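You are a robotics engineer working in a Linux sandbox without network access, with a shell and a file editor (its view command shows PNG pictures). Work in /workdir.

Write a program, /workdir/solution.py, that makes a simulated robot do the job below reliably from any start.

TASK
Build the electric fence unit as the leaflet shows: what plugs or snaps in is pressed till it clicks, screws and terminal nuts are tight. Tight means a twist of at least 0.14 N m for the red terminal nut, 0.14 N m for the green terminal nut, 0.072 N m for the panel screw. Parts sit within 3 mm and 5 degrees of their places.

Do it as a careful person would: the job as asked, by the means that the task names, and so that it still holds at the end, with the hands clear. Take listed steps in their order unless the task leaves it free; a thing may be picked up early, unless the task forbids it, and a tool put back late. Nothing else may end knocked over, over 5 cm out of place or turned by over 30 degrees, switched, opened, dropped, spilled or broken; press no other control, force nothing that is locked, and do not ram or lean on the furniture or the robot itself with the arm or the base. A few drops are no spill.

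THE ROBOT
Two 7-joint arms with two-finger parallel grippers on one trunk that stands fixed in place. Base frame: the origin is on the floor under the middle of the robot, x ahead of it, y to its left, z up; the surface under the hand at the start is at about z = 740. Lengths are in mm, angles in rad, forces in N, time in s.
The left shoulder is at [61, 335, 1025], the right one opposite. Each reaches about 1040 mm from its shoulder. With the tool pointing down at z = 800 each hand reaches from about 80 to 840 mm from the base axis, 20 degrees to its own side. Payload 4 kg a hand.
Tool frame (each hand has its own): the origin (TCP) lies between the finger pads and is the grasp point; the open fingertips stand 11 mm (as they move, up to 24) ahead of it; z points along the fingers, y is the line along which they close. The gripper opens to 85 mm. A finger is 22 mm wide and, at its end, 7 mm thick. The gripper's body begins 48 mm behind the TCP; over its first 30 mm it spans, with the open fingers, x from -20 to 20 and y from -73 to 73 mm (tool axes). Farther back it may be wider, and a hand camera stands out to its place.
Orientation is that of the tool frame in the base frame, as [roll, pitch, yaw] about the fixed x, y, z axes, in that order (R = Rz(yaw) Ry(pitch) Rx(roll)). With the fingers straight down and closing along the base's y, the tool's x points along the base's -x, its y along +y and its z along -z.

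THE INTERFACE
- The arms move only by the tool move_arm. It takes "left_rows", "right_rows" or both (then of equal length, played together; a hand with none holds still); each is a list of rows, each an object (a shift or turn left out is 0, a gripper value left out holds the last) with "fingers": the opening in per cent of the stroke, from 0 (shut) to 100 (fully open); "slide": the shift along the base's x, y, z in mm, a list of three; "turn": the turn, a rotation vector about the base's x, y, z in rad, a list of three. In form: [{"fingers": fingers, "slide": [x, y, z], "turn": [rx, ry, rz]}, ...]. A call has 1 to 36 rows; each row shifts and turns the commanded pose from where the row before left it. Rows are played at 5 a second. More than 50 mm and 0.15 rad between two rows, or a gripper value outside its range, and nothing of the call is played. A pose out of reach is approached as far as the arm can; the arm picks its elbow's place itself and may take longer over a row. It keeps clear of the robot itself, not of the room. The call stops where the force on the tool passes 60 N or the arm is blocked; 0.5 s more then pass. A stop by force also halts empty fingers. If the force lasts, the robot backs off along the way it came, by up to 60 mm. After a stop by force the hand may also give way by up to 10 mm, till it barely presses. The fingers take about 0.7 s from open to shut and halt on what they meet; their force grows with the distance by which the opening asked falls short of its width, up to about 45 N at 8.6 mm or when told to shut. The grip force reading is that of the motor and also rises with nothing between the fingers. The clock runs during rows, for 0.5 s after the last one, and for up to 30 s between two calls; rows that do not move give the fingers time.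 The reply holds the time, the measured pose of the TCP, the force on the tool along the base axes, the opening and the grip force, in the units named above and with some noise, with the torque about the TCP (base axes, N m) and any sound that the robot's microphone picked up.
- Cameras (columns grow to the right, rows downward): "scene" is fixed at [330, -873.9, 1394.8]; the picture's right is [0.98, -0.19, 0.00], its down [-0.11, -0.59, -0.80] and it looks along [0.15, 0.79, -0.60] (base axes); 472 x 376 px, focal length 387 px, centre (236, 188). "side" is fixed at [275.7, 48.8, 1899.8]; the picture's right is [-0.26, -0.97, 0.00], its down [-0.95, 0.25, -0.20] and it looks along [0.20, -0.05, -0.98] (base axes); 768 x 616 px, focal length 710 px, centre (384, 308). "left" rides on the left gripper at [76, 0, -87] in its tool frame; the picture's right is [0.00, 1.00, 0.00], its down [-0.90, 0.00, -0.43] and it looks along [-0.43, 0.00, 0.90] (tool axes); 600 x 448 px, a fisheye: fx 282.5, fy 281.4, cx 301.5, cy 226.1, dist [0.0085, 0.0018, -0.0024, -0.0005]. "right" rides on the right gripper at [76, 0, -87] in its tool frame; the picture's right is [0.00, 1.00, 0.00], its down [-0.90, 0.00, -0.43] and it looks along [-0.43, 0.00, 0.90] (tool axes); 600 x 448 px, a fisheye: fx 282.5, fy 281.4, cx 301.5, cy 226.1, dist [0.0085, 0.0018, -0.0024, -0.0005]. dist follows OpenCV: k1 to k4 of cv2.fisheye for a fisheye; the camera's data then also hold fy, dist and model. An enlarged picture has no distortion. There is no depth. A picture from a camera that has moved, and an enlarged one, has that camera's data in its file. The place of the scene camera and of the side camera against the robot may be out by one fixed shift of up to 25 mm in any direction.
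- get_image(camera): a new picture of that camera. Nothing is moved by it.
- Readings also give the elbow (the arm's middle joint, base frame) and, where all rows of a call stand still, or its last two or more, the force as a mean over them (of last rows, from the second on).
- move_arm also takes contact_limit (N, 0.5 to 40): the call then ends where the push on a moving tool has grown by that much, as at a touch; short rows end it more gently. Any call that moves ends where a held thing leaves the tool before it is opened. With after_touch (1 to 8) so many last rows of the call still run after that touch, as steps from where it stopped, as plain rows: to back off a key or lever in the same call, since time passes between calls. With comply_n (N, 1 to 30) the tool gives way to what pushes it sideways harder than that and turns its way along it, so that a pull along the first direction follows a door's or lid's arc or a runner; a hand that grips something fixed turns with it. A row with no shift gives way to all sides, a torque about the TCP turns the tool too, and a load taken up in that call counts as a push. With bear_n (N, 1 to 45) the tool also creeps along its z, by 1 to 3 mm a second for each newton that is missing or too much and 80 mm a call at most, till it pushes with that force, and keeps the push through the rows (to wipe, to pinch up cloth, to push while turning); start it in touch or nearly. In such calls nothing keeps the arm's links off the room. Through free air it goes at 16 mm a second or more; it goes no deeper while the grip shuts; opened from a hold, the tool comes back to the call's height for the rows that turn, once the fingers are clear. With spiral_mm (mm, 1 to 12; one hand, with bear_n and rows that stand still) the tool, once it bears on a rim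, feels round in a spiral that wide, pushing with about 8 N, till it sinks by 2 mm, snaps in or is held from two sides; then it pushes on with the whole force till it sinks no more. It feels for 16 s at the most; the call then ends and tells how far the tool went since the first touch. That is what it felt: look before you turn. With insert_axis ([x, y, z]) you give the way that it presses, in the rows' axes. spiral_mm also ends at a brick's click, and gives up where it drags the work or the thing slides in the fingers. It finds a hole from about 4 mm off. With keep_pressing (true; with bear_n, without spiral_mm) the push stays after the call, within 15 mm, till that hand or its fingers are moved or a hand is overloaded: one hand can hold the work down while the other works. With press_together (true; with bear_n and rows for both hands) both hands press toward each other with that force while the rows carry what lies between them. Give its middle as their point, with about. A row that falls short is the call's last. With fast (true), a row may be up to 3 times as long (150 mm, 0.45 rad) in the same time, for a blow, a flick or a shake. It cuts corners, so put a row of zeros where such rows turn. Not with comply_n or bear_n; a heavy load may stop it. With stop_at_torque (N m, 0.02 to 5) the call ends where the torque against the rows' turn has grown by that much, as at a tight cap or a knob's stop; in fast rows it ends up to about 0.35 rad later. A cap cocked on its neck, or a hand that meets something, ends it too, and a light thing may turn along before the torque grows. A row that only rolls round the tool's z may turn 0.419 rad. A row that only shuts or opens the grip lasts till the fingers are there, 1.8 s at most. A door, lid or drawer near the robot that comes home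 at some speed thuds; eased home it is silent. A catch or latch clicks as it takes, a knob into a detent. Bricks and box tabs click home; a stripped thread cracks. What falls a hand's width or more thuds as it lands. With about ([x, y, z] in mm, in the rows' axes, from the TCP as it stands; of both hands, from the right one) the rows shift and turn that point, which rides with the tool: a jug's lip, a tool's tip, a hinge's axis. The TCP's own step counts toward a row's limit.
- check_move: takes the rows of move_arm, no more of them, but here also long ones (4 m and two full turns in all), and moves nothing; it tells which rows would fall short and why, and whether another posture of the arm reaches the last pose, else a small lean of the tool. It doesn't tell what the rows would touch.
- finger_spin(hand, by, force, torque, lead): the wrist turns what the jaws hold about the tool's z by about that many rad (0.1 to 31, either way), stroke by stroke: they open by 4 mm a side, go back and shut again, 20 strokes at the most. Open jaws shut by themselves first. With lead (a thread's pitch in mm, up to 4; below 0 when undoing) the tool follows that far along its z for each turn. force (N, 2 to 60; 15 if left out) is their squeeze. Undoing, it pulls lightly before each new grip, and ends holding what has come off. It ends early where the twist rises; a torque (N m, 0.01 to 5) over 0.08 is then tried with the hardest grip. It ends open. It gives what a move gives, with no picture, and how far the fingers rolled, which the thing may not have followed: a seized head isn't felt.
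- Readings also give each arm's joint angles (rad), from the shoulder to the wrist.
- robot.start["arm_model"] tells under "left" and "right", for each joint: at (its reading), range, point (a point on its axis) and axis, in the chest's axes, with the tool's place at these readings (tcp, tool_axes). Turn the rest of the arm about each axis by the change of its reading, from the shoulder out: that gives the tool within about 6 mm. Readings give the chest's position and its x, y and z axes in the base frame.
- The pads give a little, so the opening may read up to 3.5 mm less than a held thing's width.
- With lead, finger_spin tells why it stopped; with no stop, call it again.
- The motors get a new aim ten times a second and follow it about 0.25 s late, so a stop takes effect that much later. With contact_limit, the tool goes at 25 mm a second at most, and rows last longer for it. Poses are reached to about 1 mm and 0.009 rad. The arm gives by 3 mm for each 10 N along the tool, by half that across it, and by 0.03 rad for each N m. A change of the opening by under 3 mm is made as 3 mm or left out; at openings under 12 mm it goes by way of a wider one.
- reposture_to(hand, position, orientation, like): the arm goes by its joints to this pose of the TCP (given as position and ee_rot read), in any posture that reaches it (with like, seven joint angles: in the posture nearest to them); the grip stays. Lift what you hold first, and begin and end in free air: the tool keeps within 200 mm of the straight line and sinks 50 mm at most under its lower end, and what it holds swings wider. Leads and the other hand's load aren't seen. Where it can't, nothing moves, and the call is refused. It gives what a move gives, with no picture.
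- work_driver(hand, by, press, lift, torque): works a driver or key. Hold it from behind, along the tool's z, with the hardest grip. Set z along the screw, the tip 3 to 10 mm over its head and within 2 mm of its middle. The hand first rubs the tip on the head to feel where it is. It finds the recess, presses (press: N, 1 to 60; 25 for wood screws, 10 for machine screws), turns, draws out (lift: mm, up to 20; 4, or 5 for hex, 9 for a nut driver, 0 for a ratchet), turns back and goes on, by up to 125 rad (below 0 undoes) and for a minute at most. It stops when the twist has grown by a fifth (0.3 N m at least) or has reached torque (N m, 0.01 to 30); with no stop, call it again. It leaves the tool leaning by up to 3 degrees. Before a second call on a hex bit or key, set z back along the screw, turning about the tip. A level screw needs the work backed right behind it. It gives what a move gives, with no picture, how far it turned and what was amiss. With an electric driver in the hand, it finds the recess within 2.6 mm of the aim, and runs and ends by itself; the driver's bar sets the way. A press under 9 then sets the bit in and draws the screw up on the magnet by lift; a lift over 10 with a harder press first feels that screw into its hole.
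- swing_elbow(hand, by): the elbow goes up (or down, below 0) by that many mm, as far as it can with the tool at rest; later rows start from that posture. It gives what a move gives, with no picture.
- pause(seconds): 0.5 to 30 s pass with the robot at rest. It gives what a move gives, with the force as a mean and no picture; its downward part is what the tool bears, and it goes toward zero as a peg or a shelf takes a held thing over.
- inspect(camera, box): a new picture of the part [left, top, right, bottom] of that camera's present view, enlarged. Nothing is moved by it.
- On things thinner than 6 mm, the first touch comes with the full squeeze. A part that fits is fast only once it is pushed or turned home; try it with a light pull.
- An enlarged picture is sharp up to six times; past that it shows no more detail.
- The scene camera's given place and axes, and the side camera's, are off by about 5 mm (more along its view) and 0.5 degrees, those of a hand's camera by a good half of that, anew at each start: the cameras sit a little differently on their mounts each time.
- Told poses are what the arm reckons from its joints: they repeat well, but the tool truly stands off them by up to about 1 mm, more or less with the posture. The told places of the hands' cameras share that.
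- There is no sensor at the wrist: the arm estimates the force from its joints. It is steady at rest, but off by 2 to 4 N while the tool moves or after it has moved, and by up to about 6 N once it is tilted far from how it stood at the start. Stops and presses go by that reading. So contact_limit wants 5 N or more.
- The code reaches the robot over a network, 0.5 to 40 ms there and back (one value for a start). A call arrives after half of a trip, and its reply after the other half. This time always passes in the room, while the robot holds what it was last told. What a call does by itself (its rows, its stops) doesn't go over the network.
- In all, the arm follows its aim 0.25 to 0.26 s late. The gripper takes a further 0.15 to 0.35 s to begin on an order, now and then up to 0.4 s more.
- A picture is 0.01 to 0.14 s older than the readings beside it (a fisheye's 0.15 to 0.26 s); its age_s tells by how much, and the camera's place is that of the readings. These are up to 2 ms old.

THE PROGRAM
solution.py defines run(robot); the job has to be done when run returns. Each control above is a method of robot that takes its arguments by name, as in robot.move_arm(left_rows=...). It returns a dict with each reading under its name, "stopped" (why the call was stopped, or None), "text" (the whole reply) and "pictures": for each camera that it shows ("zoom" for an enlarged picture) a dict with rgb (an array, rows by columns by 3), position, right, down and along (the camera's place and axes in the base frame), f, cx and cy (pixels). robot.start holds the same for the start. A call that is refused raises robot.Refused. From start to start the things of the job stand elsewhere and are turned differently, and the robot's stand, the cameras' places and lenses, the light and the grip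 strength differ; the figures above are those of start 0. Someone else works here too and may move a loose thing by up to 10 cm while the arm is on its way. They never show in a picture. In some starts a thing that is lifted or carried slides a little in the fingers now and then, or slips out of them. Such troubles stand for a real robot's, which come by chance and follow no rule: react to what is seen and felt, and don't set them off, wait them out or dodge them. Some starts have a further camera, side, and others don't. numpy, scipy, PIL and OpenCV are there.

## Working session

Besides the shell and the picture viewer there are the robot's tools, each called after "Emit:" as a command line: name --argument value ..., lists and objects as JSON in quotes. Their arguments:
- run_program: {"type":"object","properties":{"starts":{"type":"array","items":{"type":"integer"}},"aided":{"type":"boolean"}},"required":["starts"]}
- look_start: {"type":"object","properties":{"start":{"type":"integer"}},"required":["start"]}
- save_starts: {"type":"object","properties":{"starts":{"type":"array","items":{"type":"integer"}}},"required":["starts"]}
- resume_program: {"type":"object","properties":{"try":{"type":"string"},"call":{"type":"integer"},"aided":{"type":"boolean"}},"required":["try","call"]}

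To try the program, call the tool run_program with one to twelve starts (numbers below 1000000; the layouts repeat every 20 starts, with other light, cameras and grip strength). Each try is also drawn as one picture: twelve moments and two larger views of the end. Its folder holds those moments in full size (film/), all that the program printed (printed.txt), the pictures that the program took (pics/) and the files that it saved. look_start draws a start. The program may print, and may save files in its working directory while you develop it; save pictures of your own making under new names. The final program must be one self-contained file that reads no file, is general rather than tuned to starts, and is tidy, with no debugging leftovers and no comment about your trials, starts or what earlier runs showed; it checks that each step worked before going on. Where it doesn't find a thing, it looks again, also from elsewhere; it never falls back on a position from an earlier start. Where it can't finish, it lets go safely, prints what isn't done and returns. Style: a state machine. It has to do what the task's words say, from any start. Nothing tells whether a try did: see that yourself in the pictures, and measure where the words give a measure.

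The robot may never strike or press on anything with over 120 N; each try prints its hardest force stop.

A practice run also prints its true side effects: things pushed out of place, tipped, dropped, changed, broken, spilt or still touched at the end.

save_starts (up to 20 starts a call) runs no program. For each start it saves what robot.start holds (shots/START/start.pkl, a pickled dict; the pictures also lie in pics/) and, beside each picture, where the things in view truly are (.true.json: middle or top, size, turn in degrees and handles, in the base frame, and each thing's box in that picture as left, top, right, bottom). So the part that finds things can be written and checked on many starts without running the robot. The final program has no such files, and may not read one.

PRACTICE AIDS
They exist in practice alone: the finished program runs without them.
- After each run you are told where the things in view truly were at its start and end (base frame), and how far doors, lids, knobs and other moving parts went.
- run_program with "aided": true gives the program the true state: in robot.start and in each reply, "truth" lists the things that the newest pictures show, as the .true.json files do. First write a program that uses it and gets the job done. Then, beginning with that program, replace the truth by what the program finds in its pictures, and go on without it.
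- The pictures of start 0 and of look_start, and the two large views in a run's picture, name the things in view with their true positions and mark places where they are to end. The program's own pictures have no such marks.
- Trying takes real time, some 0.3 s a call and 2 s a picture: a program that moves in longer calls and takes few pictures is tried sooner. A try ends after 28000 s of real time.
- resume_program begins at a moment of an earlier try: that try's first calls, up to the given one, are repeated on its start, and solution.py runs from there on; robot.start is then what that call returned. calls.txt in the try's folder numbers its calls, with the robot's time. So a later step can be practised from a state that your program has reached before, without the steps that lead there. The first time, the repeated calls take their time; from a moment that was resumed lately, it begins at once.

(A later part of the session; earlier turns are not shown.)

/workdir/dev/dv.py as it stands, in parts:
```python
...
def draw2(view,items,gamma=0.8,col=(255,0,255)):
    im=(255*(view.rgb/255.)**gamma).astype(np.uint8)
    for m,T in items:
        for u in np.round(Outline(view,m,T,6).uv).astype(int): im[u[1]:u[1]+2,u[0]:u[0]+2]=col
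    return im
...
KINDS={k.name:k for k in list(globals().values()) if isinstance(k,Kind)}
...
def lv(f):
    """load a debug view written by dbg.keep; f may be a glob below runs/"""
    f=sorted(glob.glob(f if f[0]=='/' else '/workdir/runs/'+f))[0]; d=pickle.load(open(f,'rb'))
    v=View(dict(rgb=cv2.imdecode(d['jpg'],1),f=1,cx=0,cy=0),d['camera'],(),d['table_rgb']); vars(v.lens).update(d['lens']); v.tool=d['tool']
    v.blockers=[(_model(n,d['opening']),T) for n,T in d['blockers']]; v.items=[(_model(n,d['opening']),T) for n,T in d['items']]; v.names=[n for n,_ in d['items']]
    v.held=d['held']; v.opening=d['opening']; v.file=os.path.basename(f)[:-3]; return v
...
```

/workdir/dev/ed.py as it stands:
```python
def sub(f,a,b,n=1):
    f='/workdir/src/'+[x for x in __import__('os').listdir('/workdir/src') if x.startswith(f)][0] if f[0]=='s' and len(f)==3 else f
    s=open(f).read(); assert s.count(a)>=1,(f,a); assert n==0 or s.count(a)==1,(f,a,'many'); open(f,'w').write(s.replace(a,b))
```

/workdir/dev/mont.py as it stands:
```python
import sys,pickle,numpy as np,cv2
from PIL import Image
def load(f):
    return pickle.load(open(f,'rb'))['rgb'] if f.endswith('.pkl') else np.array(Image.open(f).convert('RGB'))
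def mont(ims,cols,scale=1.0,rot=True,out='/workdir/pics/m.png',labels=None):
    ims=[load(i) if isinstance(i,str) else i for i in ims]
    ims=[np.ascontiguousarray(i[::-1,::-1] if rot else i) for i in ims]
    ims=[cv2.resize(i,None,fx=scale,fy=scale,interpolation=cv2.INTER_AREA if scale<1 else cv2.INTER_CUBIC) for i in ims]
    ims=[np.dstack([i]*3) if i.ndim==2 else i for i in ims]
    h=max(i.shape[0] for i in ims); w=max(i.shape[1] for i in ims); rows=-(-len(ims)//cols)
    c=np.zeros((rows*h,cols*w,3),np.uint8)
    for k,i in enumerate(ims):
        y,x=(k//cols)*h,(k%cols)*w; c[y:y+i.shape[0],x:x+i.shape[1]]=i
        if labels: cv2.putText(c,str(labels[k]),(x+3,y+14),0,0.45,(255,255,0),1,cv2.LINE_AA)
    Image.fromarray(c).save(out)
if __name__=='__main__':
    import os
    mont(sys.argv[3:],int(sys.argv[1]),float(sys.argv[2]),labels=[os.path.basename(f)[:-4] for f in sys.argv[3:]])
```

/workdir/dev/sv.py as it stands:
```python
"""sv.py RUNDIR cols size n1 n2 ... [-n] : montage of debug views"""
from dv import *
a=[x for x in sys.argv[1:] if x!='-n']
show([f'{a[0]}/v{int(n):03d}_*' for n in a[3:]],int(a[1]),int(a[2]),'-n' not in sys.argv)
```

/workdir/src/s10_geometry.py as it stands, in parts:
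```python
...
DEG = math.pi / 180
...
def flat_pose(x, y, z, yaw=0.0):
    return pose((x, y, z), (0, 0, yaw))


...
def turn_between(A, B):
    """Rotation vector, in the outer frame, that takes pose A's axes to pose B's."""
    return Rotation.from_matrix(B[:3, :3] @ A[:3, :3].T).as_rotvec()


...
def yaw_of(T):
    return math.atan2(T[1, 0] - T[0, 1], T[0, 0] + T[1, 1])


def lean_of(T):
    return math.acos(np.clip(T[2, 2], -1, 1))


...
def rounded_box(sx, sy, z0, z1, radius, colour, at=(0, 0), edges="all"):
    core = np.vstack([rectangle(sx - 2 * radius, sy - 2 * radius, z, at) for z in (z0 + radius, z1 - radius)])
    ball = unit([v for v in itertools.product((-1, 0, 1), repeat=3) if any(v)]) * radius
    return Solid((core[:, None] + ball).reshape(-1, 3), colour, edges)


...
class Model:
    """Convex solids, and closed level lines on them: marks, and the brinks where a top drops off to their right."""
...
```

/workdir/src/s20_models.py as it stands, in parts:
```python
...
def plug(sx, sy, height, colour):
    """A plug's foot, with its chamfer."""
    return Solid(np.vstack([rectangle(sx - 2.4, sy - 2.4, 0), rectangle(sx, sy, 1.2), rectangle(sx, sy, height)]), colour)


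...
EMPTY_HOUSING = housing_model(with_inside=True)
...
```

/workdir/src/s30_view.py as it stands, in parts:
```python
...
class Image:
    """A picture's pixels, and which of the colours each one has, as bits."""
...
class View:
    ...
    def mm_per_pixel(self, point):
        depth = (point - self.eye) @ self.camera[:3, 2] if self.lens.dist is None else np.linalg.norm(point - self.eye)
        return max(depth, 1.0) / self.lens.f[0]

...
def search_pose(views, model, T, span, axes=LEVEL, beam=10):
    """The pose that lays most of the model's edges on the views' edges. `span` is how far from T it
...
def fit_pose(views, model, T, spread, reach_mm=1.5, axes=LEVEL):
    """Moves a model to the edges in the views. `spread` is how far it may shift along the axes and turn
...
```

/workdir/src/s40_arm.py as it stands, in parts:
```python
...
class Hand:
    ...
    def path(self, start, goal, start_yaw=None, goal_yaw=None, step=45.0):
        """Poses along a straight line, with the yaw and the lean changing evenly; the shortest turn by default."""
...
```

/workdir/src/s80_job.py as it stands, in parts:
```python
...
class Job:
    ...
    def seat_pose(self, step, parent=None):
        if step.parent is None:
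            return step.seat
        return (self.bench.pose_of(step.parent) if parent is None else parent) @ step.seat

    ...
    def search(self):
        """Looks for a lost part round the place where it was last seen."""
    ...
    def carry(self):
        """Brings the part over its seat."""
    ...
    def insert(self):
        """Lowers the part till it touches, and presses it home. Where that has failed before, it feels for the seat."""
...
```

```bash
cd /workdir; sed -n 1,270p src/s30_view.py
```

```text
# ----------------------------------------------------------------------------
# Pictures, and fitting models to their edges
# ----------------------------------------------------------------------------

EDGE_NOISE = 1.5
TABLE_RGB = np.array([119, 150, 135], np.float32) / 255
# Ranges of hue, saturation and value, once the picture is balanced on the table's green.
COLOURS = {
    "table": [(128, 175, 0.125, 0.29, 0.2, 9)],
    "wood": [(15, 43, 0.17, 0.58, 0.15, 9), (43, 54, 0.17, 0.4, 0.15, 9)],
    "red": [(-25, 16, 0.28, 1, 0.15, 9)],
    "orange": [(16, 38, 0.55, 1, 0.35, 9), (16, 56, 0.3, 1, 0.62, 9)],
    "amber": [(33, 56, 0.55, 1, 0.4, 9), (36, 70, 0.28, 1, 0.62, 9)],
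    "gold": [(30, 66, 0.3, 1, 0.3, 9)],
    "yellow": [(42, 72, 0.48, 1, 0.3, 9), (44, 76, 0.28, 1, 0.62, 9)],
    "green": [(75, 148, 0.28, 1, 0.2, 9), (75, 134, 0.17, 1, 0.2, 9)],
    "blue": [(200, 235, 0.4, 1, 0.2, 9)],
    "black": [(-60, 300, 0, 0.16, 0, 0.54), (-60, 300, 0, 0.5, 0, 0.22)],
    "grey": [(-60, 300, 0, 0.125, 0.42, 9)],
    "white": [(-60, 300, 0, 0.125, 0.3, 9)],
    "metal": [(-60, 300, 0, 0.135, 0, 9)],
}
GLARE = ((246, 150, 0), (255, 255, 200))
COLOUR_BITS = {name: 1 << k for k, name in enumerate(COLOURS)}
COLOUR_BITS["ground"] = COLOUR_BITS["table"] | COLOUR_BITS["wood"]


def table_colour(rgb):
    """The table's colour in a picture, whatever the camera's cast; None where too little of it shows."""
    pixels = (rgb[::4, ::4].reshape(-1, 3).astype(np.float32) + 0.5) / 255
    red, green, blue = np.log(pixels).T
    table = (np.abs(green - (red + blue) / 2 - 0.17) < 0.1) & (np.abs(red - blue + 0.1) < 0.24) & (pixels[:, 1] > 0.15)
    return np.median(pixels[table], 0) if table.mean() > 0.15 else None


class Lens:
    """A camera's projection. Pixel places are array indices."""

    def __init__(self, picture):
        self.f = np.array([picture["f"], picture.get("fy", picture["f"])], float)
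        self.centre = np.array([picture["cx"], picture["cy"]], float) - 0.5
        self.dist = picture.get("dist")
        self.size = np.array(picture["rgb"].shape[1::-1])

    def bend(self, angle):
        k, a2 = self.dist, angle * angle
        return angle * (1 + a2 * (k[0] + a2 * (k[1] + a2 * (k[2] + a2 * k[3]))))

    def project(self, p):
        if self.dist is None:
            return self.centre + self.f * p[..., :2] / np.maximum(p[..., 2:], 1e-3)
        r = np.linalg.norm(p[..., :2], axis=-1, keepdims=True) + 1e-9
        return self.centre + self.f * p[..., :2] / r * self.bend(np.arctan2(r, p[..., 2:]))

    def ray(self, uv):
        m = (np.asarray(uv, float) - self.centre) / self.f
        if self.dist is None:
            return unit(np.concatenate([m, np.ones_like(m[..., :1])], -1))
        r = np.linalg.norm(m, axis=-1, keepdims=True) + 1e-9
        angle = r
        for _ in range(3):
            angle = angle + r - self.bend(angle)
        return np.concatenate([m / r * np.sin(angle), np.cos(angle)], -1)

    def shows(self, uv, border=3):
        inside = ((uv >= border) & (uv <= self.size - 1 - border)).all(-1)
        if self.dist is not None:
            inside &= np.linalg.norm((uv - self.centre) / self.f, axis=-1) < 1.03
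        return inside


class Image:
    """A picture's pixels, and which of the colours each one has, as bits."""

    def __init__(self, rgb, table_rgb):
        self.rgb, self.table_rgb = np.asarray(rgb, np.uint8), table_rgb
        balanced = cv2.GaussianBlur(self.rgb.astype(np.float32), (0, 0), 0.7) * (TABLE_RGB / table_rgb / 255)
        hue, saturation, value = cv2.split(cv2.cvtColor(balanced, cv2.COLOR_RGB2HSV))
        hsv = cv2.merge([(hue + 60) % 360 - 60, saturation, value])
        self.colours = np.zeros(hue.shape, np.uint16)
        for name, ranges in COLOURS.items():
            self.colours[np.any([cv2.inRange(hsv, r[::2], r[1::2]) for r in ranges], 0)] |= COLOUR_BITS[name]
        self.colours[cv2.inRange(self.rgb, *GLARE) > 0] |= sum(COLOUR_BITS[name] for name in ("orange", "amber", "yellow"))

    @functools.lru_cache(7)
    def slopes(self, blur):
        """The gradients of the three channels, along the columns and the rows."""
        soft = cv2.GaussianBlur(16 * np.sqrt(self.rgb.astype(np.float32) + 12), (0, 0), blur)
        return [cv2.Sobel(soft, cv2.CV_32F, dx, 1 - dx, ksize=1) / 2 for dx in (1, 0)]


class View:
    """A picture, the poses of its camera and of the tool, and the (model, pose) pairs that stand in its way."""

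    def __init__(self, picture, camera, blockers=(), table_rgb=TABLE_RGB, tool=None):
        self.lens = Lens(picture)
        self.image = Image(picture["rgb"], table_rgb)
        self.camera, self.tool = camera, tool
        self.blockers = list(blockers)

    @property
    def eye(self):
        return self.camera[:3, 3]

    def project(self, points):
        return self.lens.project((points - self.eye) @ self.camera[:3, :3])

    def ray(self, uv):
        return self.lens.ray(uv) @ self.camera[:3, :3].T

    def on_level(self, uv, z):
        way = self.ray(uv)
        return self.eye + way * (z - self.eye[2]) / np.minimum(way[..., 2:], -1e-3)

    def mm_per_pixel(self, point):
        depth = (point - self.eye) @ self.camera[:3, 2] if self.lens.dist is None else np.linalg.norm(point - self.eye)
        return max(depth, 1.0) / self.lens.f[0]

    def open_to(self, points, margin=1.0):
        """Which points are in the picture with no blocker before them."""
        free = self.lens.shows(self.project(points))
        for model, T in self.blockers:
            back = inverse(T)
            free[free] = ~model.hides(carry(back, self.eye), carry(back, points[free]), margin)
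        return free

    def behind(self, blockers):
        """This view with more things in its way."""
        other = copy.copy(self)
        other.blockers = self.blockers + list(blockers)
        return other

    def mask(self, *colours):
        """Which pixels have one of these colours."""
        return self.image.colours & sum(COLOUR_BITS[colour] for colour in colours) > 0

    def index(self, uv):
        column, row = np.moveaxis(np.clip(np.round(uv), 0, self.lens.size - 1).astype(int), -1, 0)
        return row, column

    def has_colour(self, colour, uv):
        return self.image.colours[self.index(uv)] & COLOUR_BITS[colour] > 0

    def contrast(self, uv, normals, blur):
        """How strongly the colour changes across lines with these normals, as the height of a step."""
        gx, gy = (sample(g, uv) for g in self.image.slopes(blur))
        across = gx * normals[..., :1] + gy * normals[..., 1:]
        along = gy * normals[..., :1] - gx * normals[..., 1:]
        return 2.5 * blur * np.maximum(np.linalg.norm(across, axis=-1) - np.linalg.norm(along, axis=-1), 0)


def sample(image, uv):
    """Bilinear samples of an image at an array of pixel places of any shape."""
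    flat = np.asarray(uv, np.float32).reshape(-1, 2)
    grid = np.zeros((len(flat) // 512 + 1, 512, 2), np.float32)
    grid.reshape(-1, 2)[:len(flat)] = flat
    got = cv2.remap(image, grid, None, cv2.INTER_LINEAR, borderMode=cv2.BORDER_REPLICATE)
    return got.reshape(-1, *image.shape[2:])[:len(flat)].reshape(*uv.shape[:-1], *image.shape[2:])


class Outline:
    """The edge points of a model that a view should show, and where it does show them."""

    def __init__(self, view, model, T, pixels=5.0, margin=1.0):
        self.view = view
        self.scale = view.mm_per_pixel(carry(T, model.middle))
        points, ways, trust = model.seen_edges(carry(inverse(T), view.eye), pixels * self.scale)
        free = view.open_to(carry(T, points), margin)
        self.points, ways, self.trust = points[free], ways[free], trust[free]
        self.uv = view.project(carry(T, self.points))
        tangent = unit(view.project(carry(T, self.points + 0.1 * ways)) - self.uv)
        self.normals = np.stack([-tangent[:, 1], tangent[:, 0]], 1)
        self.expected = len(self.points)

    def snap(self, reach):
        """Moves each point to the best edge within `reach` pixels; drops those that have none."""
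        steps = np.arange(-reach - 1, reach + 1.01, 0.5)
        places = self.uv[:, None] + steps[:, None] * self.normals[:, None]
        c = self.view.contrast(places, self.normals[:, None], 1.0)
        left, mid, right = c[:, :-2], c[:, 1:-1], c[:, 2:]
        worth = np.where((mid >= left) & (mid > right) & (mid > 5), np.sqrt(np.minimum(mid, 60)), 0)
        worth = worth * np.exp(-0.5 * (steps[1:-1] / (0.7 * reach)) ** 2)
        rows, best = np.arange(len(c)), worth.argmax(1)
        left, mid, right = left[rows, best], mid[rows, best], right[rows, best]
        offset = steps[best + 1] + 0.25 * (left - right) / np.minimum(left - 2 * mid + right, -1e-6)
        keep = worth[rows, best] > 0
        self.uv = (self.uv + offset[:, None] * self.normals)[keep]
        self.points, self.normals = self.points[keep], self.normals[keep]
        self.weights = np.minimum(mid[keep] / 25, 1)
        return self

    def misses(self, T, camera=None):
        """Distances in pixels from the model's edges at pose T to the edges found."""
        camera = self.view.camera if camera is None else camera
        uv = self.view.lens.project(carry(inverse(camera) @ T, self.points))
        return ((uv - self.uv) * self.normals).sum(1)


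def robust_fit(misses, weights, x, spread, scale, rounds=4):
    """Least squares that ignores outliers; x has a prior of mean 0 and the given spread."""
    spread = np.maximum(np.asarray(spread, float), 1e-6)
    for _ in range(rounds):
        r = misses(x)
        J = np.stack([(misses(x + 1e-4 * e) - r) / 1e-4 for e in np.eye(len(x))], 1)
        w = weights / (1 + (r / scale) ** 2) ** 2 / EDGE_NOISE ** 2
        information = J.T @ (w[:, None] * J) + np.diag(spread ** -2)
        x = x - np.linalg.solve(information, J.T @ (w * r) + x / spread ** 2)
    return x


def moved(T, centre, axes, shift, turn):
    """T, turned about a centre and shifted, both in the given axes (columns)."""
    return shifted(turned_about(T, centre, axes @ turn), axes @ shift)


def search_pose(views, model, T, span, axes=LEVEL, beam=10):
    """The pose that lays most of the model's edges on the views' edges. `span` is how far from T it
    may lie along the three axes, and how far it may be turned about the third."""
    outlines = [o for o in (Outline(v, model, T) for v in views) if o.expected]
    if not outlines:
        return T
    centre = carry(T, model.middle)
    radius = np.linalg.norm(model.high - model.low) / 2
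    span = np.array(span, float) * (1, 1, 1, radius)
    pixel = min(o.scale for o in outlines)
    step = max(span.max() / 4, pixel)
    moves = np.array(list(itertools.product(*(np.arange(-n, n + 1) for n in np.round(span / step))))) * step
    nearby = np.array(list(itertools.product(*((-1, 0, 1) if s else (0,) for s in span))))
    while True:
        cos, sin = np.cos(moves[:, 3:] / radius), np.sin(moves[:, 3:] / radius)
        scores = []
        for o in outlines:
            blur = 2.0 ** max(round(math.log2(0.6 * step / o.scale)), 0)
            some = slice(None, None, int(max(blur / 2, o.expected / 250, 1)))
            x, y, z = ((carry(T, o.points[some]) - centre) @ axes).T
            points = moves[:, None, :3] + np.stack([cos * x - sin * y, sin * x + cos * y, z + 0 * cos], -1)
            contrast = o.view.contrast(o.view.project(centre + points @ axes.T), o.normals[some], blur)
            scores.append(np.average(contrast / (contrast + 15), 1, o.trust[some]))
        best = moves[np.argsort(-np.average(scores, 0, [o.expected for o in outlines]))[:beam]]
        if step <= 1.2 * pixel:
            return moved(T, centre, axes, best[0, :3], UP * best[0, 3] / radius)
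        step /= 2
        moves = np.unique((best[:, None] + step * nearby).reshape(-1, 4).round(6), axis=0)


def fit_pose(views, model, T, spread, reach_mm=1.5, axes=LEVEL):
    """Moves a model to the edges in the views. `spread` is how far it may shift along the axes and turn
    about them. Gives the pose, and the share of the model's visible edges that is found there."""
    x, centre = np.zeros(6), carry(T, model.middle)

    def at(x):
        return moved(T, centre, axes, x[:3], x[3:])

    scales = np.array([v.mm_per_pixel(centre) for v in views])
    reach_mm = max(reach_mm, 3 * scales.min())
    while True:
        reaches = np.maximum(reach_mm / scales, 2)
        outlines = [Outline(v, model, at(x)).snap(round(reach)) for v, reach in zip(views, reaches)]
        weights, counts = np.concatenate([o.weights for o in outlines]), [len(o.weights) for o in outlines]
        if len(weights) < 8:
            return T, 0.0

        def misses(x):
            return np.concatenate([o.misses(at(x)) for o in outlines])

        x = robust_fit(misses, weights, x, spread, np.repeat(reaches / 2, counts), 3)
        if reaches.max() <= 2:
            near = np.abs(misses(x)) < np.repeat(np.maximum(1.2, 0.3 / scales), counts)
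            return at(x), near.sum() / sum(o.expected for o in outlines)
        reach_mm *= 0.6
```

```bash
cd /workdir; sed -n 60,175p src/s10_geometry.py
```

```text
def wrap(angle):
    return (angle + math.pi) % (2 * math.pi) - math.pi


def unit(v):
    v = np.asarray(v, float)
    return v / (np.linalg.norm(v, axis=-1, keepdims=True) + 1e-12)


def rectangle(sx, sy, z, at=(0, 0)):
    return np.array([(at[0] + a * sx / 2, at[1] + b * sy / 2, z)
                     for a, b in ((1, 1), (-1, 1), (-1, -1), (1, -1))], float)


def circle(diameter, z, at=(0, 0), sides=20):
    a = np.arange(sides) * 2 * math.pi / sides
    r = diameter / 2 / (1 - (math.pi / sides) ** 2 / 3)
    return np.stack([at[0] + r * np.cos(a), at[1] + r * np.sin(a), np.full(sides, float(z))], 1)


class Solid:
    """A convex piece. `edges` is "all", "outline" (a smooth body) or "none" (it only hides)."""

    def __init__(self, points, colour, edges="all"):
        hull = ConvexHull(np.asarray(points, float))
        self.colour, self.volume = colour, hull.volume
        self.corners = hull.points[hull.vertices]
        _, first, face = np.unique(np.round(hull.equations, 4) + 0.0, axis=0,
                                   return_index=True, return_inverse=True)
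        face = face.ravel()
        self.planes = hull.equations[first]
        self.edges = []
        for i, simplex in enumerate(hull.simplices if edges != "none" else []):
            for k, j in enumerate(hull.neighbors[i]):
                if j > i and face[i] != face[j]:
                    a, b = hull.points[np.delete(simplex, k)]
                    na, nb = self.planes[face[i], :3], self.planes[face[j], :3]
                    sharp = edges == "all" and na @ nb < math.cos(35 * DEG)
                    self.edges.append(np.concatenate([a, b, na, nb, [sharp]]))


def box(sx, sy, z0, z1, colour, at=(0, 0), edges="all"):
    return Solid(np.vstack([rectangle(sx, sy, z0, at), rectangle(sx, sy, z1, at)]), colour, edges)


def rounded_box(sx, sy, z0, z1, radius, colour, at=(0, 0), edges="all"):
    core = np.vstack([rectangle(sx - 2 * radius, sy - 2 * radius, z, at) for z in (z0 + radius, z1 - radius)])
    ball = unit([v for v in itertools.product((-1, 0, 1), repeat=3) if any(v)]) * radius
    return Solid((core[:, None] + ball).reshape(-1, 3), colour, edges)


def turned(profile, colour, at=(0, 0), edges="all", sides=20):
    """A solid of revolution from (diameter, z) pairs."""
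    return Solid(np.vstack([circle(d, z, at, sides) for d, z in profile]), colour, edges)


class Model:
    """Convex solids, and closed level lines on them: marks, and the brinks where a top drops off to their right."""

    def __init__(self, solids, marks=(), brinks=()):
        self.solids = list(solids)
        self.planes = np.vstack([s.planes for s in self.solids])
        self.first_plane = np.cumsum([0] + [len(s.planes) for s in self.solids[:-1]])
        self.corners = np.vstack([s.corners for s in self.solids])
        self.low, self.high = self.corners.min(0), self.corners.max(0)
        self.middle = (self.low + self.high) / 2
        edges = [e for s in self.solids for e in s.edges]
        for line, drops in [(line, False) for line in marks] + [(line, True) for line in brinks]:
            edges += [np.concatenate([a, b, UP, unit(np.cross(b - a, UP)) if drops else UP, [1]])
                      for a, b in zip(line, np.roll(line, -1, 0))]
        self.edges = np.array(edges).reshape(-1, 13)

    def cast(self, eye, ways, margin=0.0):
        """Rays eye + t * way: t of the first hit (inf for none) and the solid that is hit."""
        if len(ways) > 4000:
            return [np.concatenate(part) for part in zip(*(self.cast(eye, half, margin) for half in np.array_split(ways, 2)))]
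        slope = ways @ self.planes[:, :3].T
        slope[np.abs(slope) < 1e-9] = 1e-9
        t = -(self.planes[:, :3] @ eye + self.planes[:, 3] - margin) / slope
        enter = np.maximum.reduceat(np.where(slope < 0, t, -np.inf), self.first_plane, 1)
        leave = np.minimum.reduceat(np.where(slope > 0, t, np.inf), self.first_plane, 1)
        enter[(enter > leave) | (leave < 0)] = np.inf
        return enter.min(1), enter.argmin(1)

    def hides(self, eye, points, margin=-0.05):
        return self.cast(eye, points - eye, margin)[0] < 1

    def gap(self, points):
        """A lower bound of each point's distance from the model; below 0 inside."""
        height = points @ self.planes[:, :3].T + self.planes[:, 3]
        return np.maximum.reduceat(height, self.first_plane, 1).min(1)

    def edge_points(self, spacing):
        """The corners, and points along all the edges."""
        lines = [np.linspace(a, b, math.ceil(np.linalg.norm(b - a) / spacing) + 1)
                 for a, b in zip(self.edges[:, :3], self.edges[:, 3:6])]
        return np.unique(np.round(np.vstack([self.corners, *lines]), 1), axis=0)

    def seen_edges(self, eye, spacing):
        """Points on the edges that show from `eye`, the edges' directions, and how sure each is to show:
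        less so a crease between two faces in view, which may be lit alike."""
        a, b = self.edges[:, :3], self.edges[:, 3:6]
        to_eye = unit(eye - (a + b) / 2)
        fa, fb = (self.edges[:, 6:9] * to_eye).sum(1), (self.edges[:, 9:12] * to_eye).sum(1)
        shown = np.where(self.edges[:, 12] > 0, np.maximum(fa, fb) > 0.02, (fa > 0) != (fb > 0))
        crease = (np.minimum(fa, fb) > 0) & (fa != fb)
        a, b, trust = a[shown], b[shown], np.where(crease[shown], 0.45, 1)
        length = np.linalg.norm(b - a, axis=1)
        count = np.diff(np.floor(np.concatenate([[0], np.cumsum(length)]) / spacing + 0.5)).astype(int)
        which = np.repeat(np.arange(len(a)), count)
        part = (np.arange(len(which)) - np.repeat(np.cumsum(count) - count, count) + 0.5) / count[which]
        points = a[which] + part[:, None] * (b - a)[which]
        free = ~self.hides(eye, points)
        return points[free], unit((b - a)[which])[free], trust[which][free]
```

```bash
cd /workdir; cat > dev/x19.py <<'E'
from dv import *
import PIL.Image,re
ims=[]
for run,k in (('66','red'),('74','yellow'),('82','red'),('83','yellow')):
    f=sorted(glob.glob(f'/workdir/runs/030_start{run}/v*_held_{k}fuse.vw'))[0]; v=lv(f)
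    m=KINDS[k+' fuse'].model
    im=draw2(v,[(m,v.tool@v.held)],gamma=0.6); h=len(im); ims.append(cv2.resize(im[h//5:4*h//5,h//5:4*h//5],(700,700),interpolation=cv2.INTER_CUBIC))
    print(v.held.round(2), v.mm_per_pixel(v.tool[:3,3]), im.shape)
PIL.Image.fromarray(np.vstack([np.hstack(ims[:2]),np.hstack(ims[2:])])).save('pics/m.png')
E
python3 dev/x19.py
```

```text
[[ 0.    1.    0.    5.82]
 [ 1.   -0.    0.   -0.15]
 [ 0.    0.   -1.   36.  ]
 [ 0.    0.    0.    1.  ]] 0.0633537424378909 (600, 600, 3)
[[ 0.    1.   -0.   -0.56]
 [ 1.   -0.    0.   -0.34]
 [ 0.   -0.   -1.   36.18]
 [ 0.    0.    0.    1.  ]] 0.06165311208217279 (600, 600, 3)
[[ 0.    1.   -0.    6.45]
 [ 1.   -0.   -0.    0.06]
 [-0.   -0.   -1.   35.5 ]
 [ 0.    0.    0.    1.  ]] 0.06360306455618675 (600, 600, 3)
[[-0.    1.    0.    0.14]
 [ 1.    0.   -0.   -0.42]
 [-0.    0.   -1.   35.47]
 [ 0.    0.    0.    1.  ]] 0.06306848923877865 (600, 600, 3)
```

View /workdir/pics/m.png

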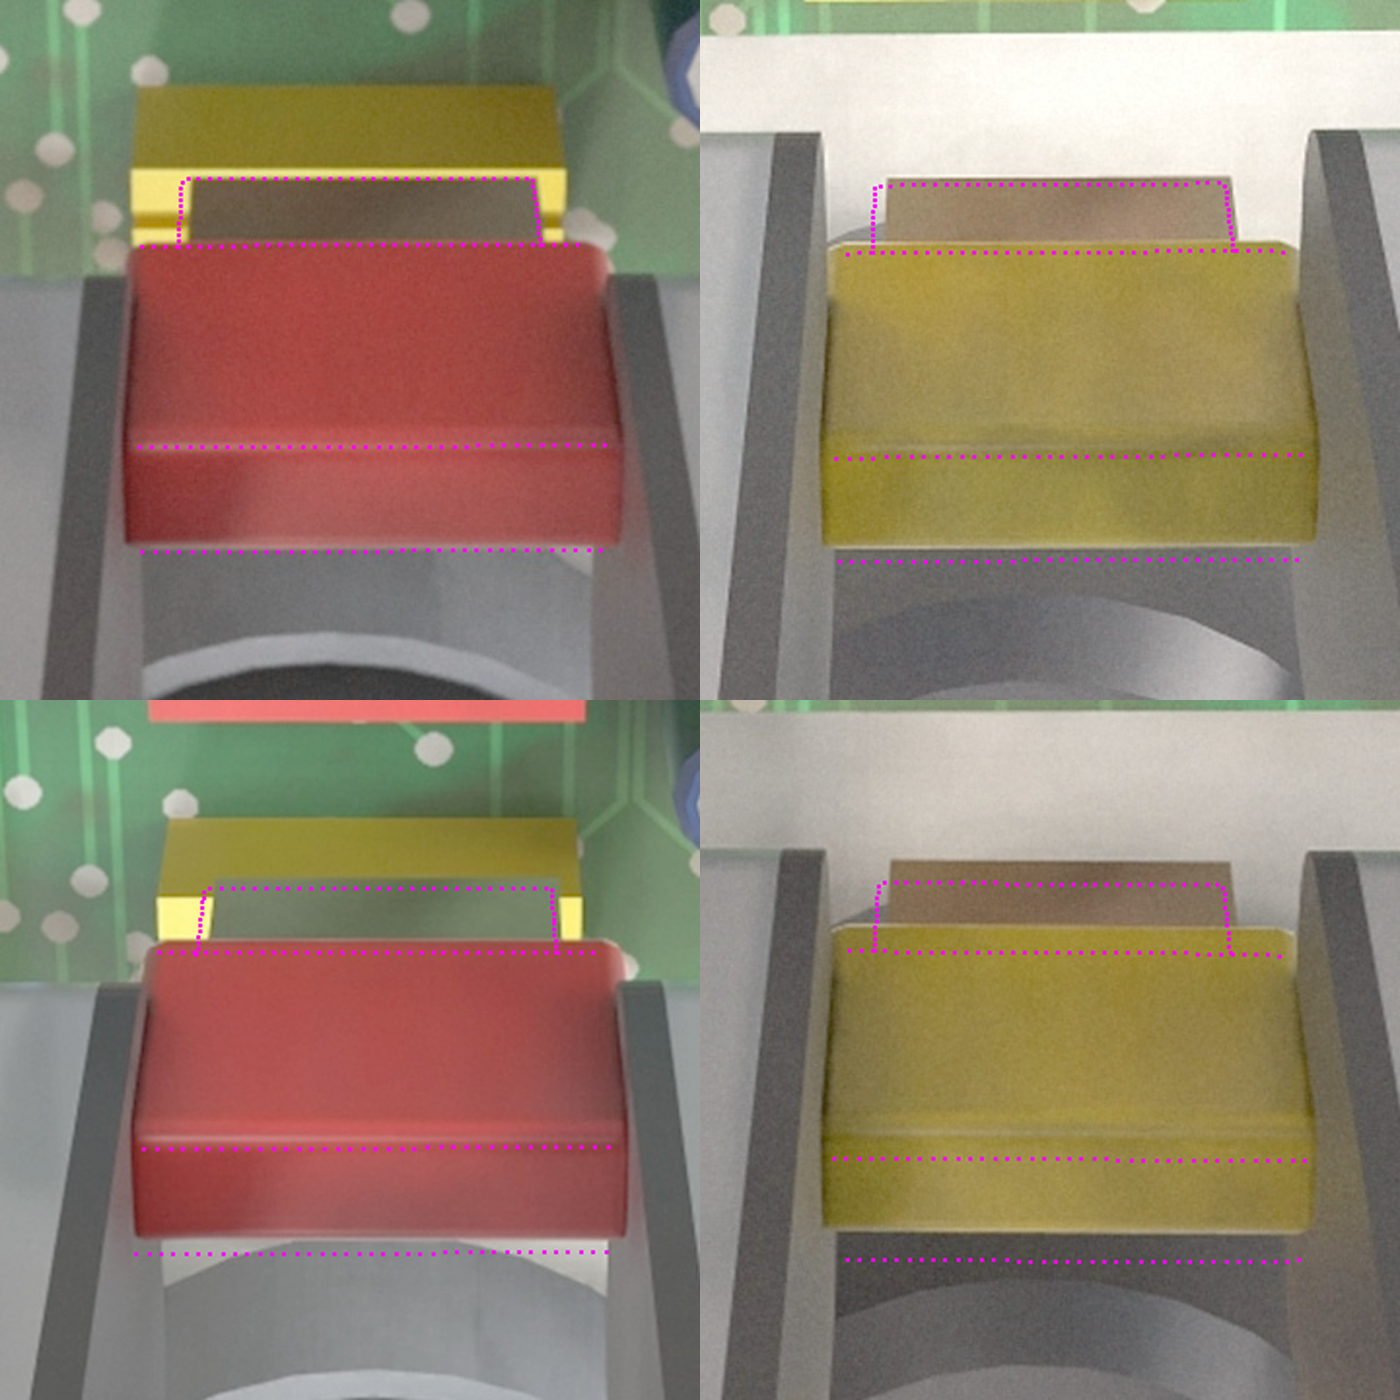

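```bash
cd /workdir; cat > dev/x19.py <<'E'
from dv import *
def views(k):
    out=[]
    for run in sorted(glob.glob('/workdir/runs/030_start*')):
        for kk in k:
            out.append(lv(sorted(glob.glob(f'{run}/v*_held_{kk}.vw'))[0]))
    return out
def stats(vs,model):
    r=[]
    for v in vs:
        T=v.tool@v.held; pads=v.tool[:3,[2,0,1]]
        F,s=fit_pose([v],model,search_pose([v],model,T,(1.5,3,1.5,0),pads),(2,2,1,0.02,0.015,0.02),axes=pads)
        R=v.tool[:3,:3]
        r.append([*(R.T@(carry(F,model.middle)-carry(T,model.middle))),(R.T@turn_between(T,F))[1]/DEG,s])
    r=np.array(r); return r.mean(0),r.std(0)
vs=views(['redfuse','yellowfuse'])
for bw,bt,th,rad,top in [(14.2,3.4,5,.8,21),(14,3.4,5,.8,21),(14,3.2,5,.8,21),(14,3,5,.8,21),(14,3.6,5,.8,21),(14,3.4,5,1.0,21),(14,3.4,4.8,.8,21),(14,3.4,5,.8,20.7),(13.9,3.4,5,1,21),(14,3.2,5,1,21),(14,3.0,5,1,21)]:
    print(bw,bt,th,rad,top,*stats(vs,Model([rounded_box(19,th,7,top,rad,'red'),plug(bw,bt,7,'any')])))
vs=views(['relay'])
for w,rad,bw,bt in [(22,.9,14.2,4.2),(22,1.1,14,4),(22,1.3,14,4),(21.8,.9,14,4)]:
    print(w,rad,bw,bt,*stats(vs,Model([rounded_box(w,w,7,29,rad,'orange'),plug(bt,bw,7,'any')])))
E
time python3 dev/x19.py
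```

```text
14.2 3.4 5 0.8 21 [-1.17  0.29  2.08  1.02  0.95] [0.61 0.29 0.97 0.67 0.04]
14 3.4 5 0.8 21 [-1.03  0.28  1.86  0.93  0.94] [1.07 0.38 1.68 1.   0.05]
14 3.2 5 0.8 21 [-1.29  0.28  2.3   1.45  0.93] [1.06 0.37 1.6  0.89 0.04]
14 3 5 0.8 21 [-1.2   0.25  2.25  1.71  0.95] [1.13 0.39 1.57 0.88 0.03]
14 3.6 5 0.8 21 [-0.62  0.24  1.21  0.27  0.92] [1.12 0.35 1.65 1.25 0.06]
14 3.4 5 1.0 21 [0.07 0.29 0.19 0.44 0.94] [0.78 0.29 1.   0.88 0.05]
14 3.4 4.8 0.8 21 [0.09 0.28 0.19 0.39 0.95] [0.8  0.29 1.12 0.82 0.04]
14 3.4 5 0.8 20.7 [0.08 0.29 0.07 0.76 0.95] [0.61 0.28 0.74 0.86 0.04]
13.9 3.4 5 1 21 [ 0.48  0.27 -0.42  0.09  0.94] [0.83 0.31 1.01 0.95 0.05]
14 3.2 5 1 21 [0.03 0.29 0.3  0.78 0.95] [0.74 0.29 0.97 0.73 0.04]
14 3.0 5 1 21 [-0.09  0.26  0.54  1.19  0.96] [0.82 0.3  1.16 0.72 0.03]
22 0.9 14.2 4.2 [-0.04  0.08  0.96 -0.03  0.97] [0.69 0.34 1.35 0.96 0.05]
22 1.1 14 4 [ 0.5   0.11  0.2  -0.18  0.95] [0.56 0.33 1.24 0.87 0.07]
22 1.3 14 4 [ 0.77  0.07 -0.2  -0.09  0.93] [0.66 0.35 1.33 0.96 0.08]
21.8 0.9 14 4 [ 0.6   0.06  0.06 -0.33  0.94] [0.61 0.35 1.24 0.81 0.09]
real	0m24.689s
user	0m24.420s
sys	0m0.443s
```

```bash
cd /workdir; python3 - <<'E'
import sys; sys.path.insert(0,'dev')
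from ed import sub
sub('s20',"[rounded_box(19, 5, 7, 21, 0.8, colour), plug(14.2, 3.4, 7, \"any\")]","[rounded_box(19, 5, 7, 21, 1.0, colour), plug(14, 3.4, 7, \"any\")]")
sub('s80','''        """Whether the held part is seen to have gone down beside its seat."""
        seat, middle = self.seat_pose(self.plan.step), self.part.kind.model.middle
''','''        """Whether the held part is seen to have gone down beside its seat. A plug that binds may drag its seat along a little."""
        step = self.plan.step
        seat, middle, slack = self.seat_pose(step), step.kind.model.middle, 8 if step.snaps else 3
''')
sub('s80',"[:2]) > 3 or lean_of(T) > 8 * DEG)","[:2]) > slack or lean_of(T) > 8 * DEG)")
E
dev/lg 030_start83 470 530 | cut -c1-170; ls runs/030_start83 | grep -i screw | head -20
```

```text
472 == align screw
472   in hand [0.01 0.11 0.04] raw 1.2 [-0.33  1.61  0.1 ] 0.95 0.7
472   parent [0.57 0.66 0.1 ] 0.01 0.76
477 == insert screw
480   touch -0.0 True
482   pressed 0 -0.0 0 [ 0.42  0.18 -0.04]
482 == release screw
484 == secure screw
484 == tighten screw
486   parent [-0.21 -3.26 -0.08] 0.24 0.42
486 == straddle screw
491   panel felt 1.4
495 == turn screw
v116_sight_screw.vw
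v117_hover_screw.vw
v118_held_screw.vw
v119_parent_screw.vw
v120_parent_screw.vw
v121_parent_screw.vw
v122_parent_screw.vw
v123_parent_screw.vw
v124_parent_screw.vw
v125_parent_screw.vw
v126_parent_screw.vw
v127_verify_screw.vw
v128_sight_screw.vw
v129_hover_screw.vw
v130_held_screw.vw
v131_parent_screw.vw
v132_parent_screw.vw
v133_parent_screw.vw
v134_parent_screw.vw
v135_parent_screw.vw
```

```bash
cd /workdir; python3 dev/sv.py 030_start83 2 800 119 120 121 122; python3 - <<'E'
import re,glob
import numpy as np
for run in sorted(glob.glob('/workdir/runs/030_start*')):
    st='';o=[]
    for l in open(run+'/log.txt'):
        w=l.split()
        if len(w)>3 and w[1]=='==': st=w[2]+' '+w[3]
        elif len(w)>1 and w[1]=='parent' and st.startswith('tighten'): o.append(st[8:11]+re.sub(r'\s+',' ',l.split('parent')[1].strip()))
    print(run[-2:],' | '.join(o[:12]))
E
```

```text
66 scr[-0.52 0.96 0.57] 0.1 0.84 | scr[-0.06 -0.17 0.45] 0.01 0.85 | scr[-0.51 -0.22 0.02] 0.1 0.84 | red[ 0.02 0.56 -0.39] -0.13 0.61 | gre[-0.33 -0.17 0.05] 0.09 0.61
68 scr[-0.57 0.29 -0.42] 0.12 0.88 | scr[-0.05 0.01 0.13] 0.11 0.82 | scr[0.11 0.22 0.02] 0.09 0.82 | scr[-0.1 -0.33 0.09] 0.11 0.83 | scr[ 0.32 -0.03 0.03] 0.11 0.82 | scr[-0.04 0.23 -0.08] 0.11 0.83 | red[-0.3 -0.05 -1.43] -0.03 0.61 | gre[-0.25 0.15 0.38] -0.04 0.68
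72 scr[-0.32 0.09 0.04] 0.35 0.82 | scr[ 0.09 -0.2 0.07] 0.11 0.83 | red[ 0.61 0.36 -1.09] 0.1 0.62 | gre[ 1.02 -0.16 0.04] 0.14 0.63
74 scr[ 0.73 -0.57 0.66] 0.02 0.87 | scr[ 0.06 0.12 -0.02] 0.13 0.82 | scr[-0.06 -0.15 -0.09] 0.14 0.83 | red[-0.2 0.09 0.23] 0.01 0.65 | gre[-0.04 -0.06 -0.16] 0.01 0.67
77 scr[-0.04 0.01 -0.14] 0.54 0.86 | scr[0.26 0.1 0.04] 0.48 0.84 | scr[0.05 0.23 0.06] 0.49 0.82 | scr[ 0.16 -0.25 0.06] 0.44 0.82 | scr[0.12 0.18 0.05] 0.42 0.82 | scr[-0.02 0.31 0.2 ] 0.42 0.86 | scr[ 0.02 -0.2 0.01] 0.4 0.81 | scr[-0.7 -0.3 -0.21] 0.06 0.84 | scr[ 0.41 -0.3 -0.29] -0.04 0.84 | scr[ 0.21 -0.08 -0.02] 0.04 0.84 | red[-1.79 0.06 -1.52] 0.32 0.74 | gre[-1.22 -0.09 0.94] 0.31 0.67
81 scr[0.28 0.34 0.34] 0.12 0.86 | scr[ 0.2 -0.33 0.28] -0.42 0.82 | scr[0.23 0.28 0.33] -0.4 0.84 | scr[ 0.21 -0.21 -0.03] -0.37 0.83 | scr[-0.05 -0.14 0.22] -0.34 0.85 | scr[0.18 0.51 0.02] -0.36 0.85 | scr[-0.14 -0.01 0.1 ] -0.42 0.84 | red[0.81 0.69 0.36] 0.18 0.56 | gre[0.73 0.01 0.73] 0.09 0.62
82 scr[ 0.28 0.1 -0. ] 0.05 0.84 | scr[-0.3 0.43 0.44] -0.07 0.89 | scr[-0.15 0.27 0.33] -0.09 0.89 | scr[0.41 0.14 0.51] -0.11 0.89 | scr[-0.51 0.58 0.15] 0.04 0.84 | scr[0.19 0.03 0.46] -0.1 0.88 | scr[0.14 0.12 0.66] -0.09 0.89 | scr[-0.29 0.35 0.52] -0.11 0.88 | scr[0.15 0.43 0.49] -0.11 0.88 | scr[-0.11 0.17 0.67] -0.09 0.89 | scr[0.05 0.4 0.52] -0.1 0.89 | scr[-0.11 0.29 0.49] -0.1 0.88
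83 scr[-0.21 -3.26 -0.08] 0.24 0.42 | scr[ 0.22 -0.97 -0.54] 0.14 0.58 | scr[-0.39 -0.24 0.14] 0.03 0.81 | red[ 0.02 -0.3 0.22] -0.03 0.71 | gre[-0.27 0.01 -0.15] -0.18 0.76
85 scr[ 0.23 -0.38 0.34] 0.11 0.81 | scr[0.02 0.18 0.39] 0.08 0.86 | red[-0.1 -0.1 0.45] 0.14 0.74 | gre[-0.04 -0.22 0.26] 0.21 0.79
90 scr[-0.18 0.44 0.28] 0.02 0.85 | scr[-0.05 0.09 -0.05] 0.12 0.82 | red[-0.1 -0.1 0.47] 0.04 0.72 | gre[ 0.19 -0.13 0.18] 0.07 0.81
```

View /workdir/pics/m.png

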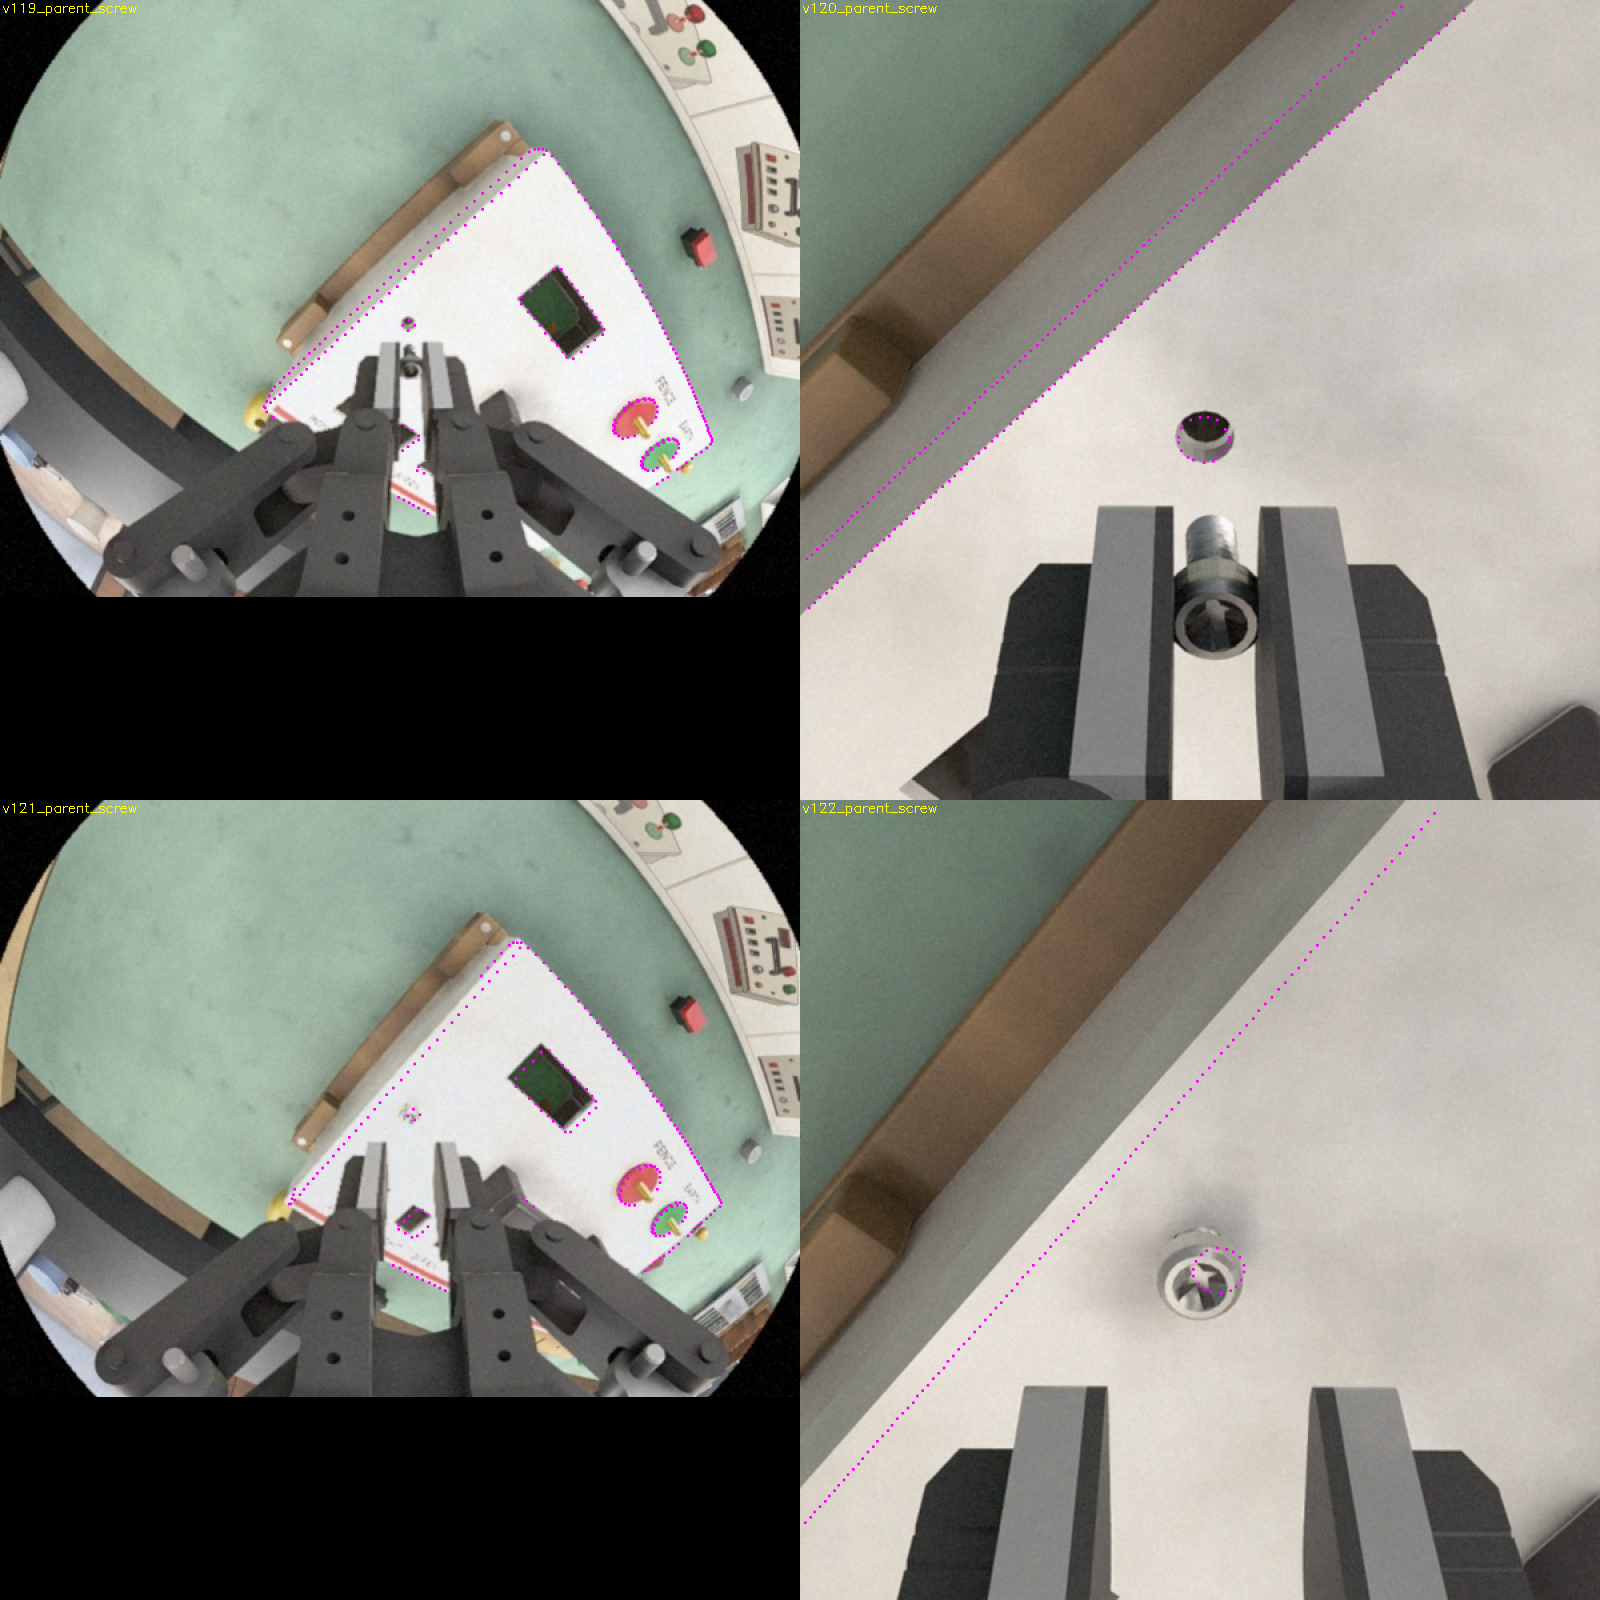

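```bash
cd /workdir; cat > dev/x20.py <<'E'
from dv import *
import re,time
rng=np.random.default_rng(0)
bad={'search':0,'both':0,'direct':0}; n=0
for run in sorted(glob.glob('/workdir/runs/030_start*')):
    fs=sorted(glob.glob(run+'/v*_parent_*'),key=lambda f:int(re.search(r'/v(\d+)',f).group(1)))
    for a,b in list(zip(fs[::2],fs[1::2]))[::2]:
        vs=[lv(a),lv(b)]; model,T0=vs[0].items[0]
        if vs[0].names[0]=='housing': vs,model=vs[:1],EMPTY_HOUSING
        sp=(2,2,0.5,0.002,0.002,0.01)
        T=flat_pose(*(T0[:2,3]+rng.normal(0,0.8,2)),round(T0[2,3]/2)*2,yaw_of(T0)+rng.normal(0,0.003))
        r=[fit_pose(vs,model,S,sp) for S in (T,search_pose(vs,model,T,(4,4,0,0.02)))]
        best=max(r,key=lambda x:x[1]); n+=1
        d=[np.linalg.norm((x[0]-T0)[:2,3]) for x in (*r,best)]
        if max(d)>1: print(run[-2:],vs[0].file,np.round(d,1),np.round([x[1] for x in r],2),flush=True)
print(n)
E
time python3 dev/x20.py
```

```text
66 v191_parent_knob [2.3 0.  0. ] [0.54 0.87]
72 v058_parent_capacitor [2.3 0.  0. ] [0.56 0.8 ]
72 v213_parent_display [2.4 0.  0. ] [0.52 0.66]
74 v074_parent_board [3.1 0.  0. ] [0.63 0.74]
74 v099_parent_redfuse [2.2 0.  0. ] [0.48 0.9 ]
74 v141_parent_screw [1. 0. 0.] [0.64 0.84]
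74 v149_parent_redrocker [1.6 0.  0. ] [0.41 0.75]
74 v165_parent_blackrocker [1.4 0.  0. ] [0.65 0.79]
74 v179_parent_blackrocker [1.5 0.  0. ] [0.63 0.8 ]
77 v067_parent_capacitor [3.1 0.  0. ] [0.55 0.84]
77 v156_parent_screw [2.5 0.  0. ] [0.56 0.87]
82 v196_parent_blackrocker [1.4 0.  0. ] [0.64 0.79]
82 v204_parent_blackrocker [3.6 0.  0. ] [0.58 0.81]
83 v099_parent_redfuse [1.6 0.  0. ] [0.48 0.88]
83 v168_parent_blackrocker [1.5 0.  0. ] [0.64 0.78]
85 v155_parent_blackrocker [3. 0. 0.] [0.62 0.89]
85 v193_parent_display [2.3 0.  0. ] [0.62 0.7 ]
90 v091_parent_relay [1.5 0.1 0.1] [0.51 0.87]
90 v211_parent_display [3.  0.2 0.2] [0.69 0.7 ]
234
real	1m37.851s
user	2m39.223s
sys	0m1.963s
```

```bash
cd /workdir; ls runs/030_start66 | grep parent_display; python3 dev/sv.py 030_start90 2 700 211 212 213 214;
```

```text
v213_parent_display.vw
v214_parent_display.vw
v215_parent_display.vw
v216_parent_display.vw
```

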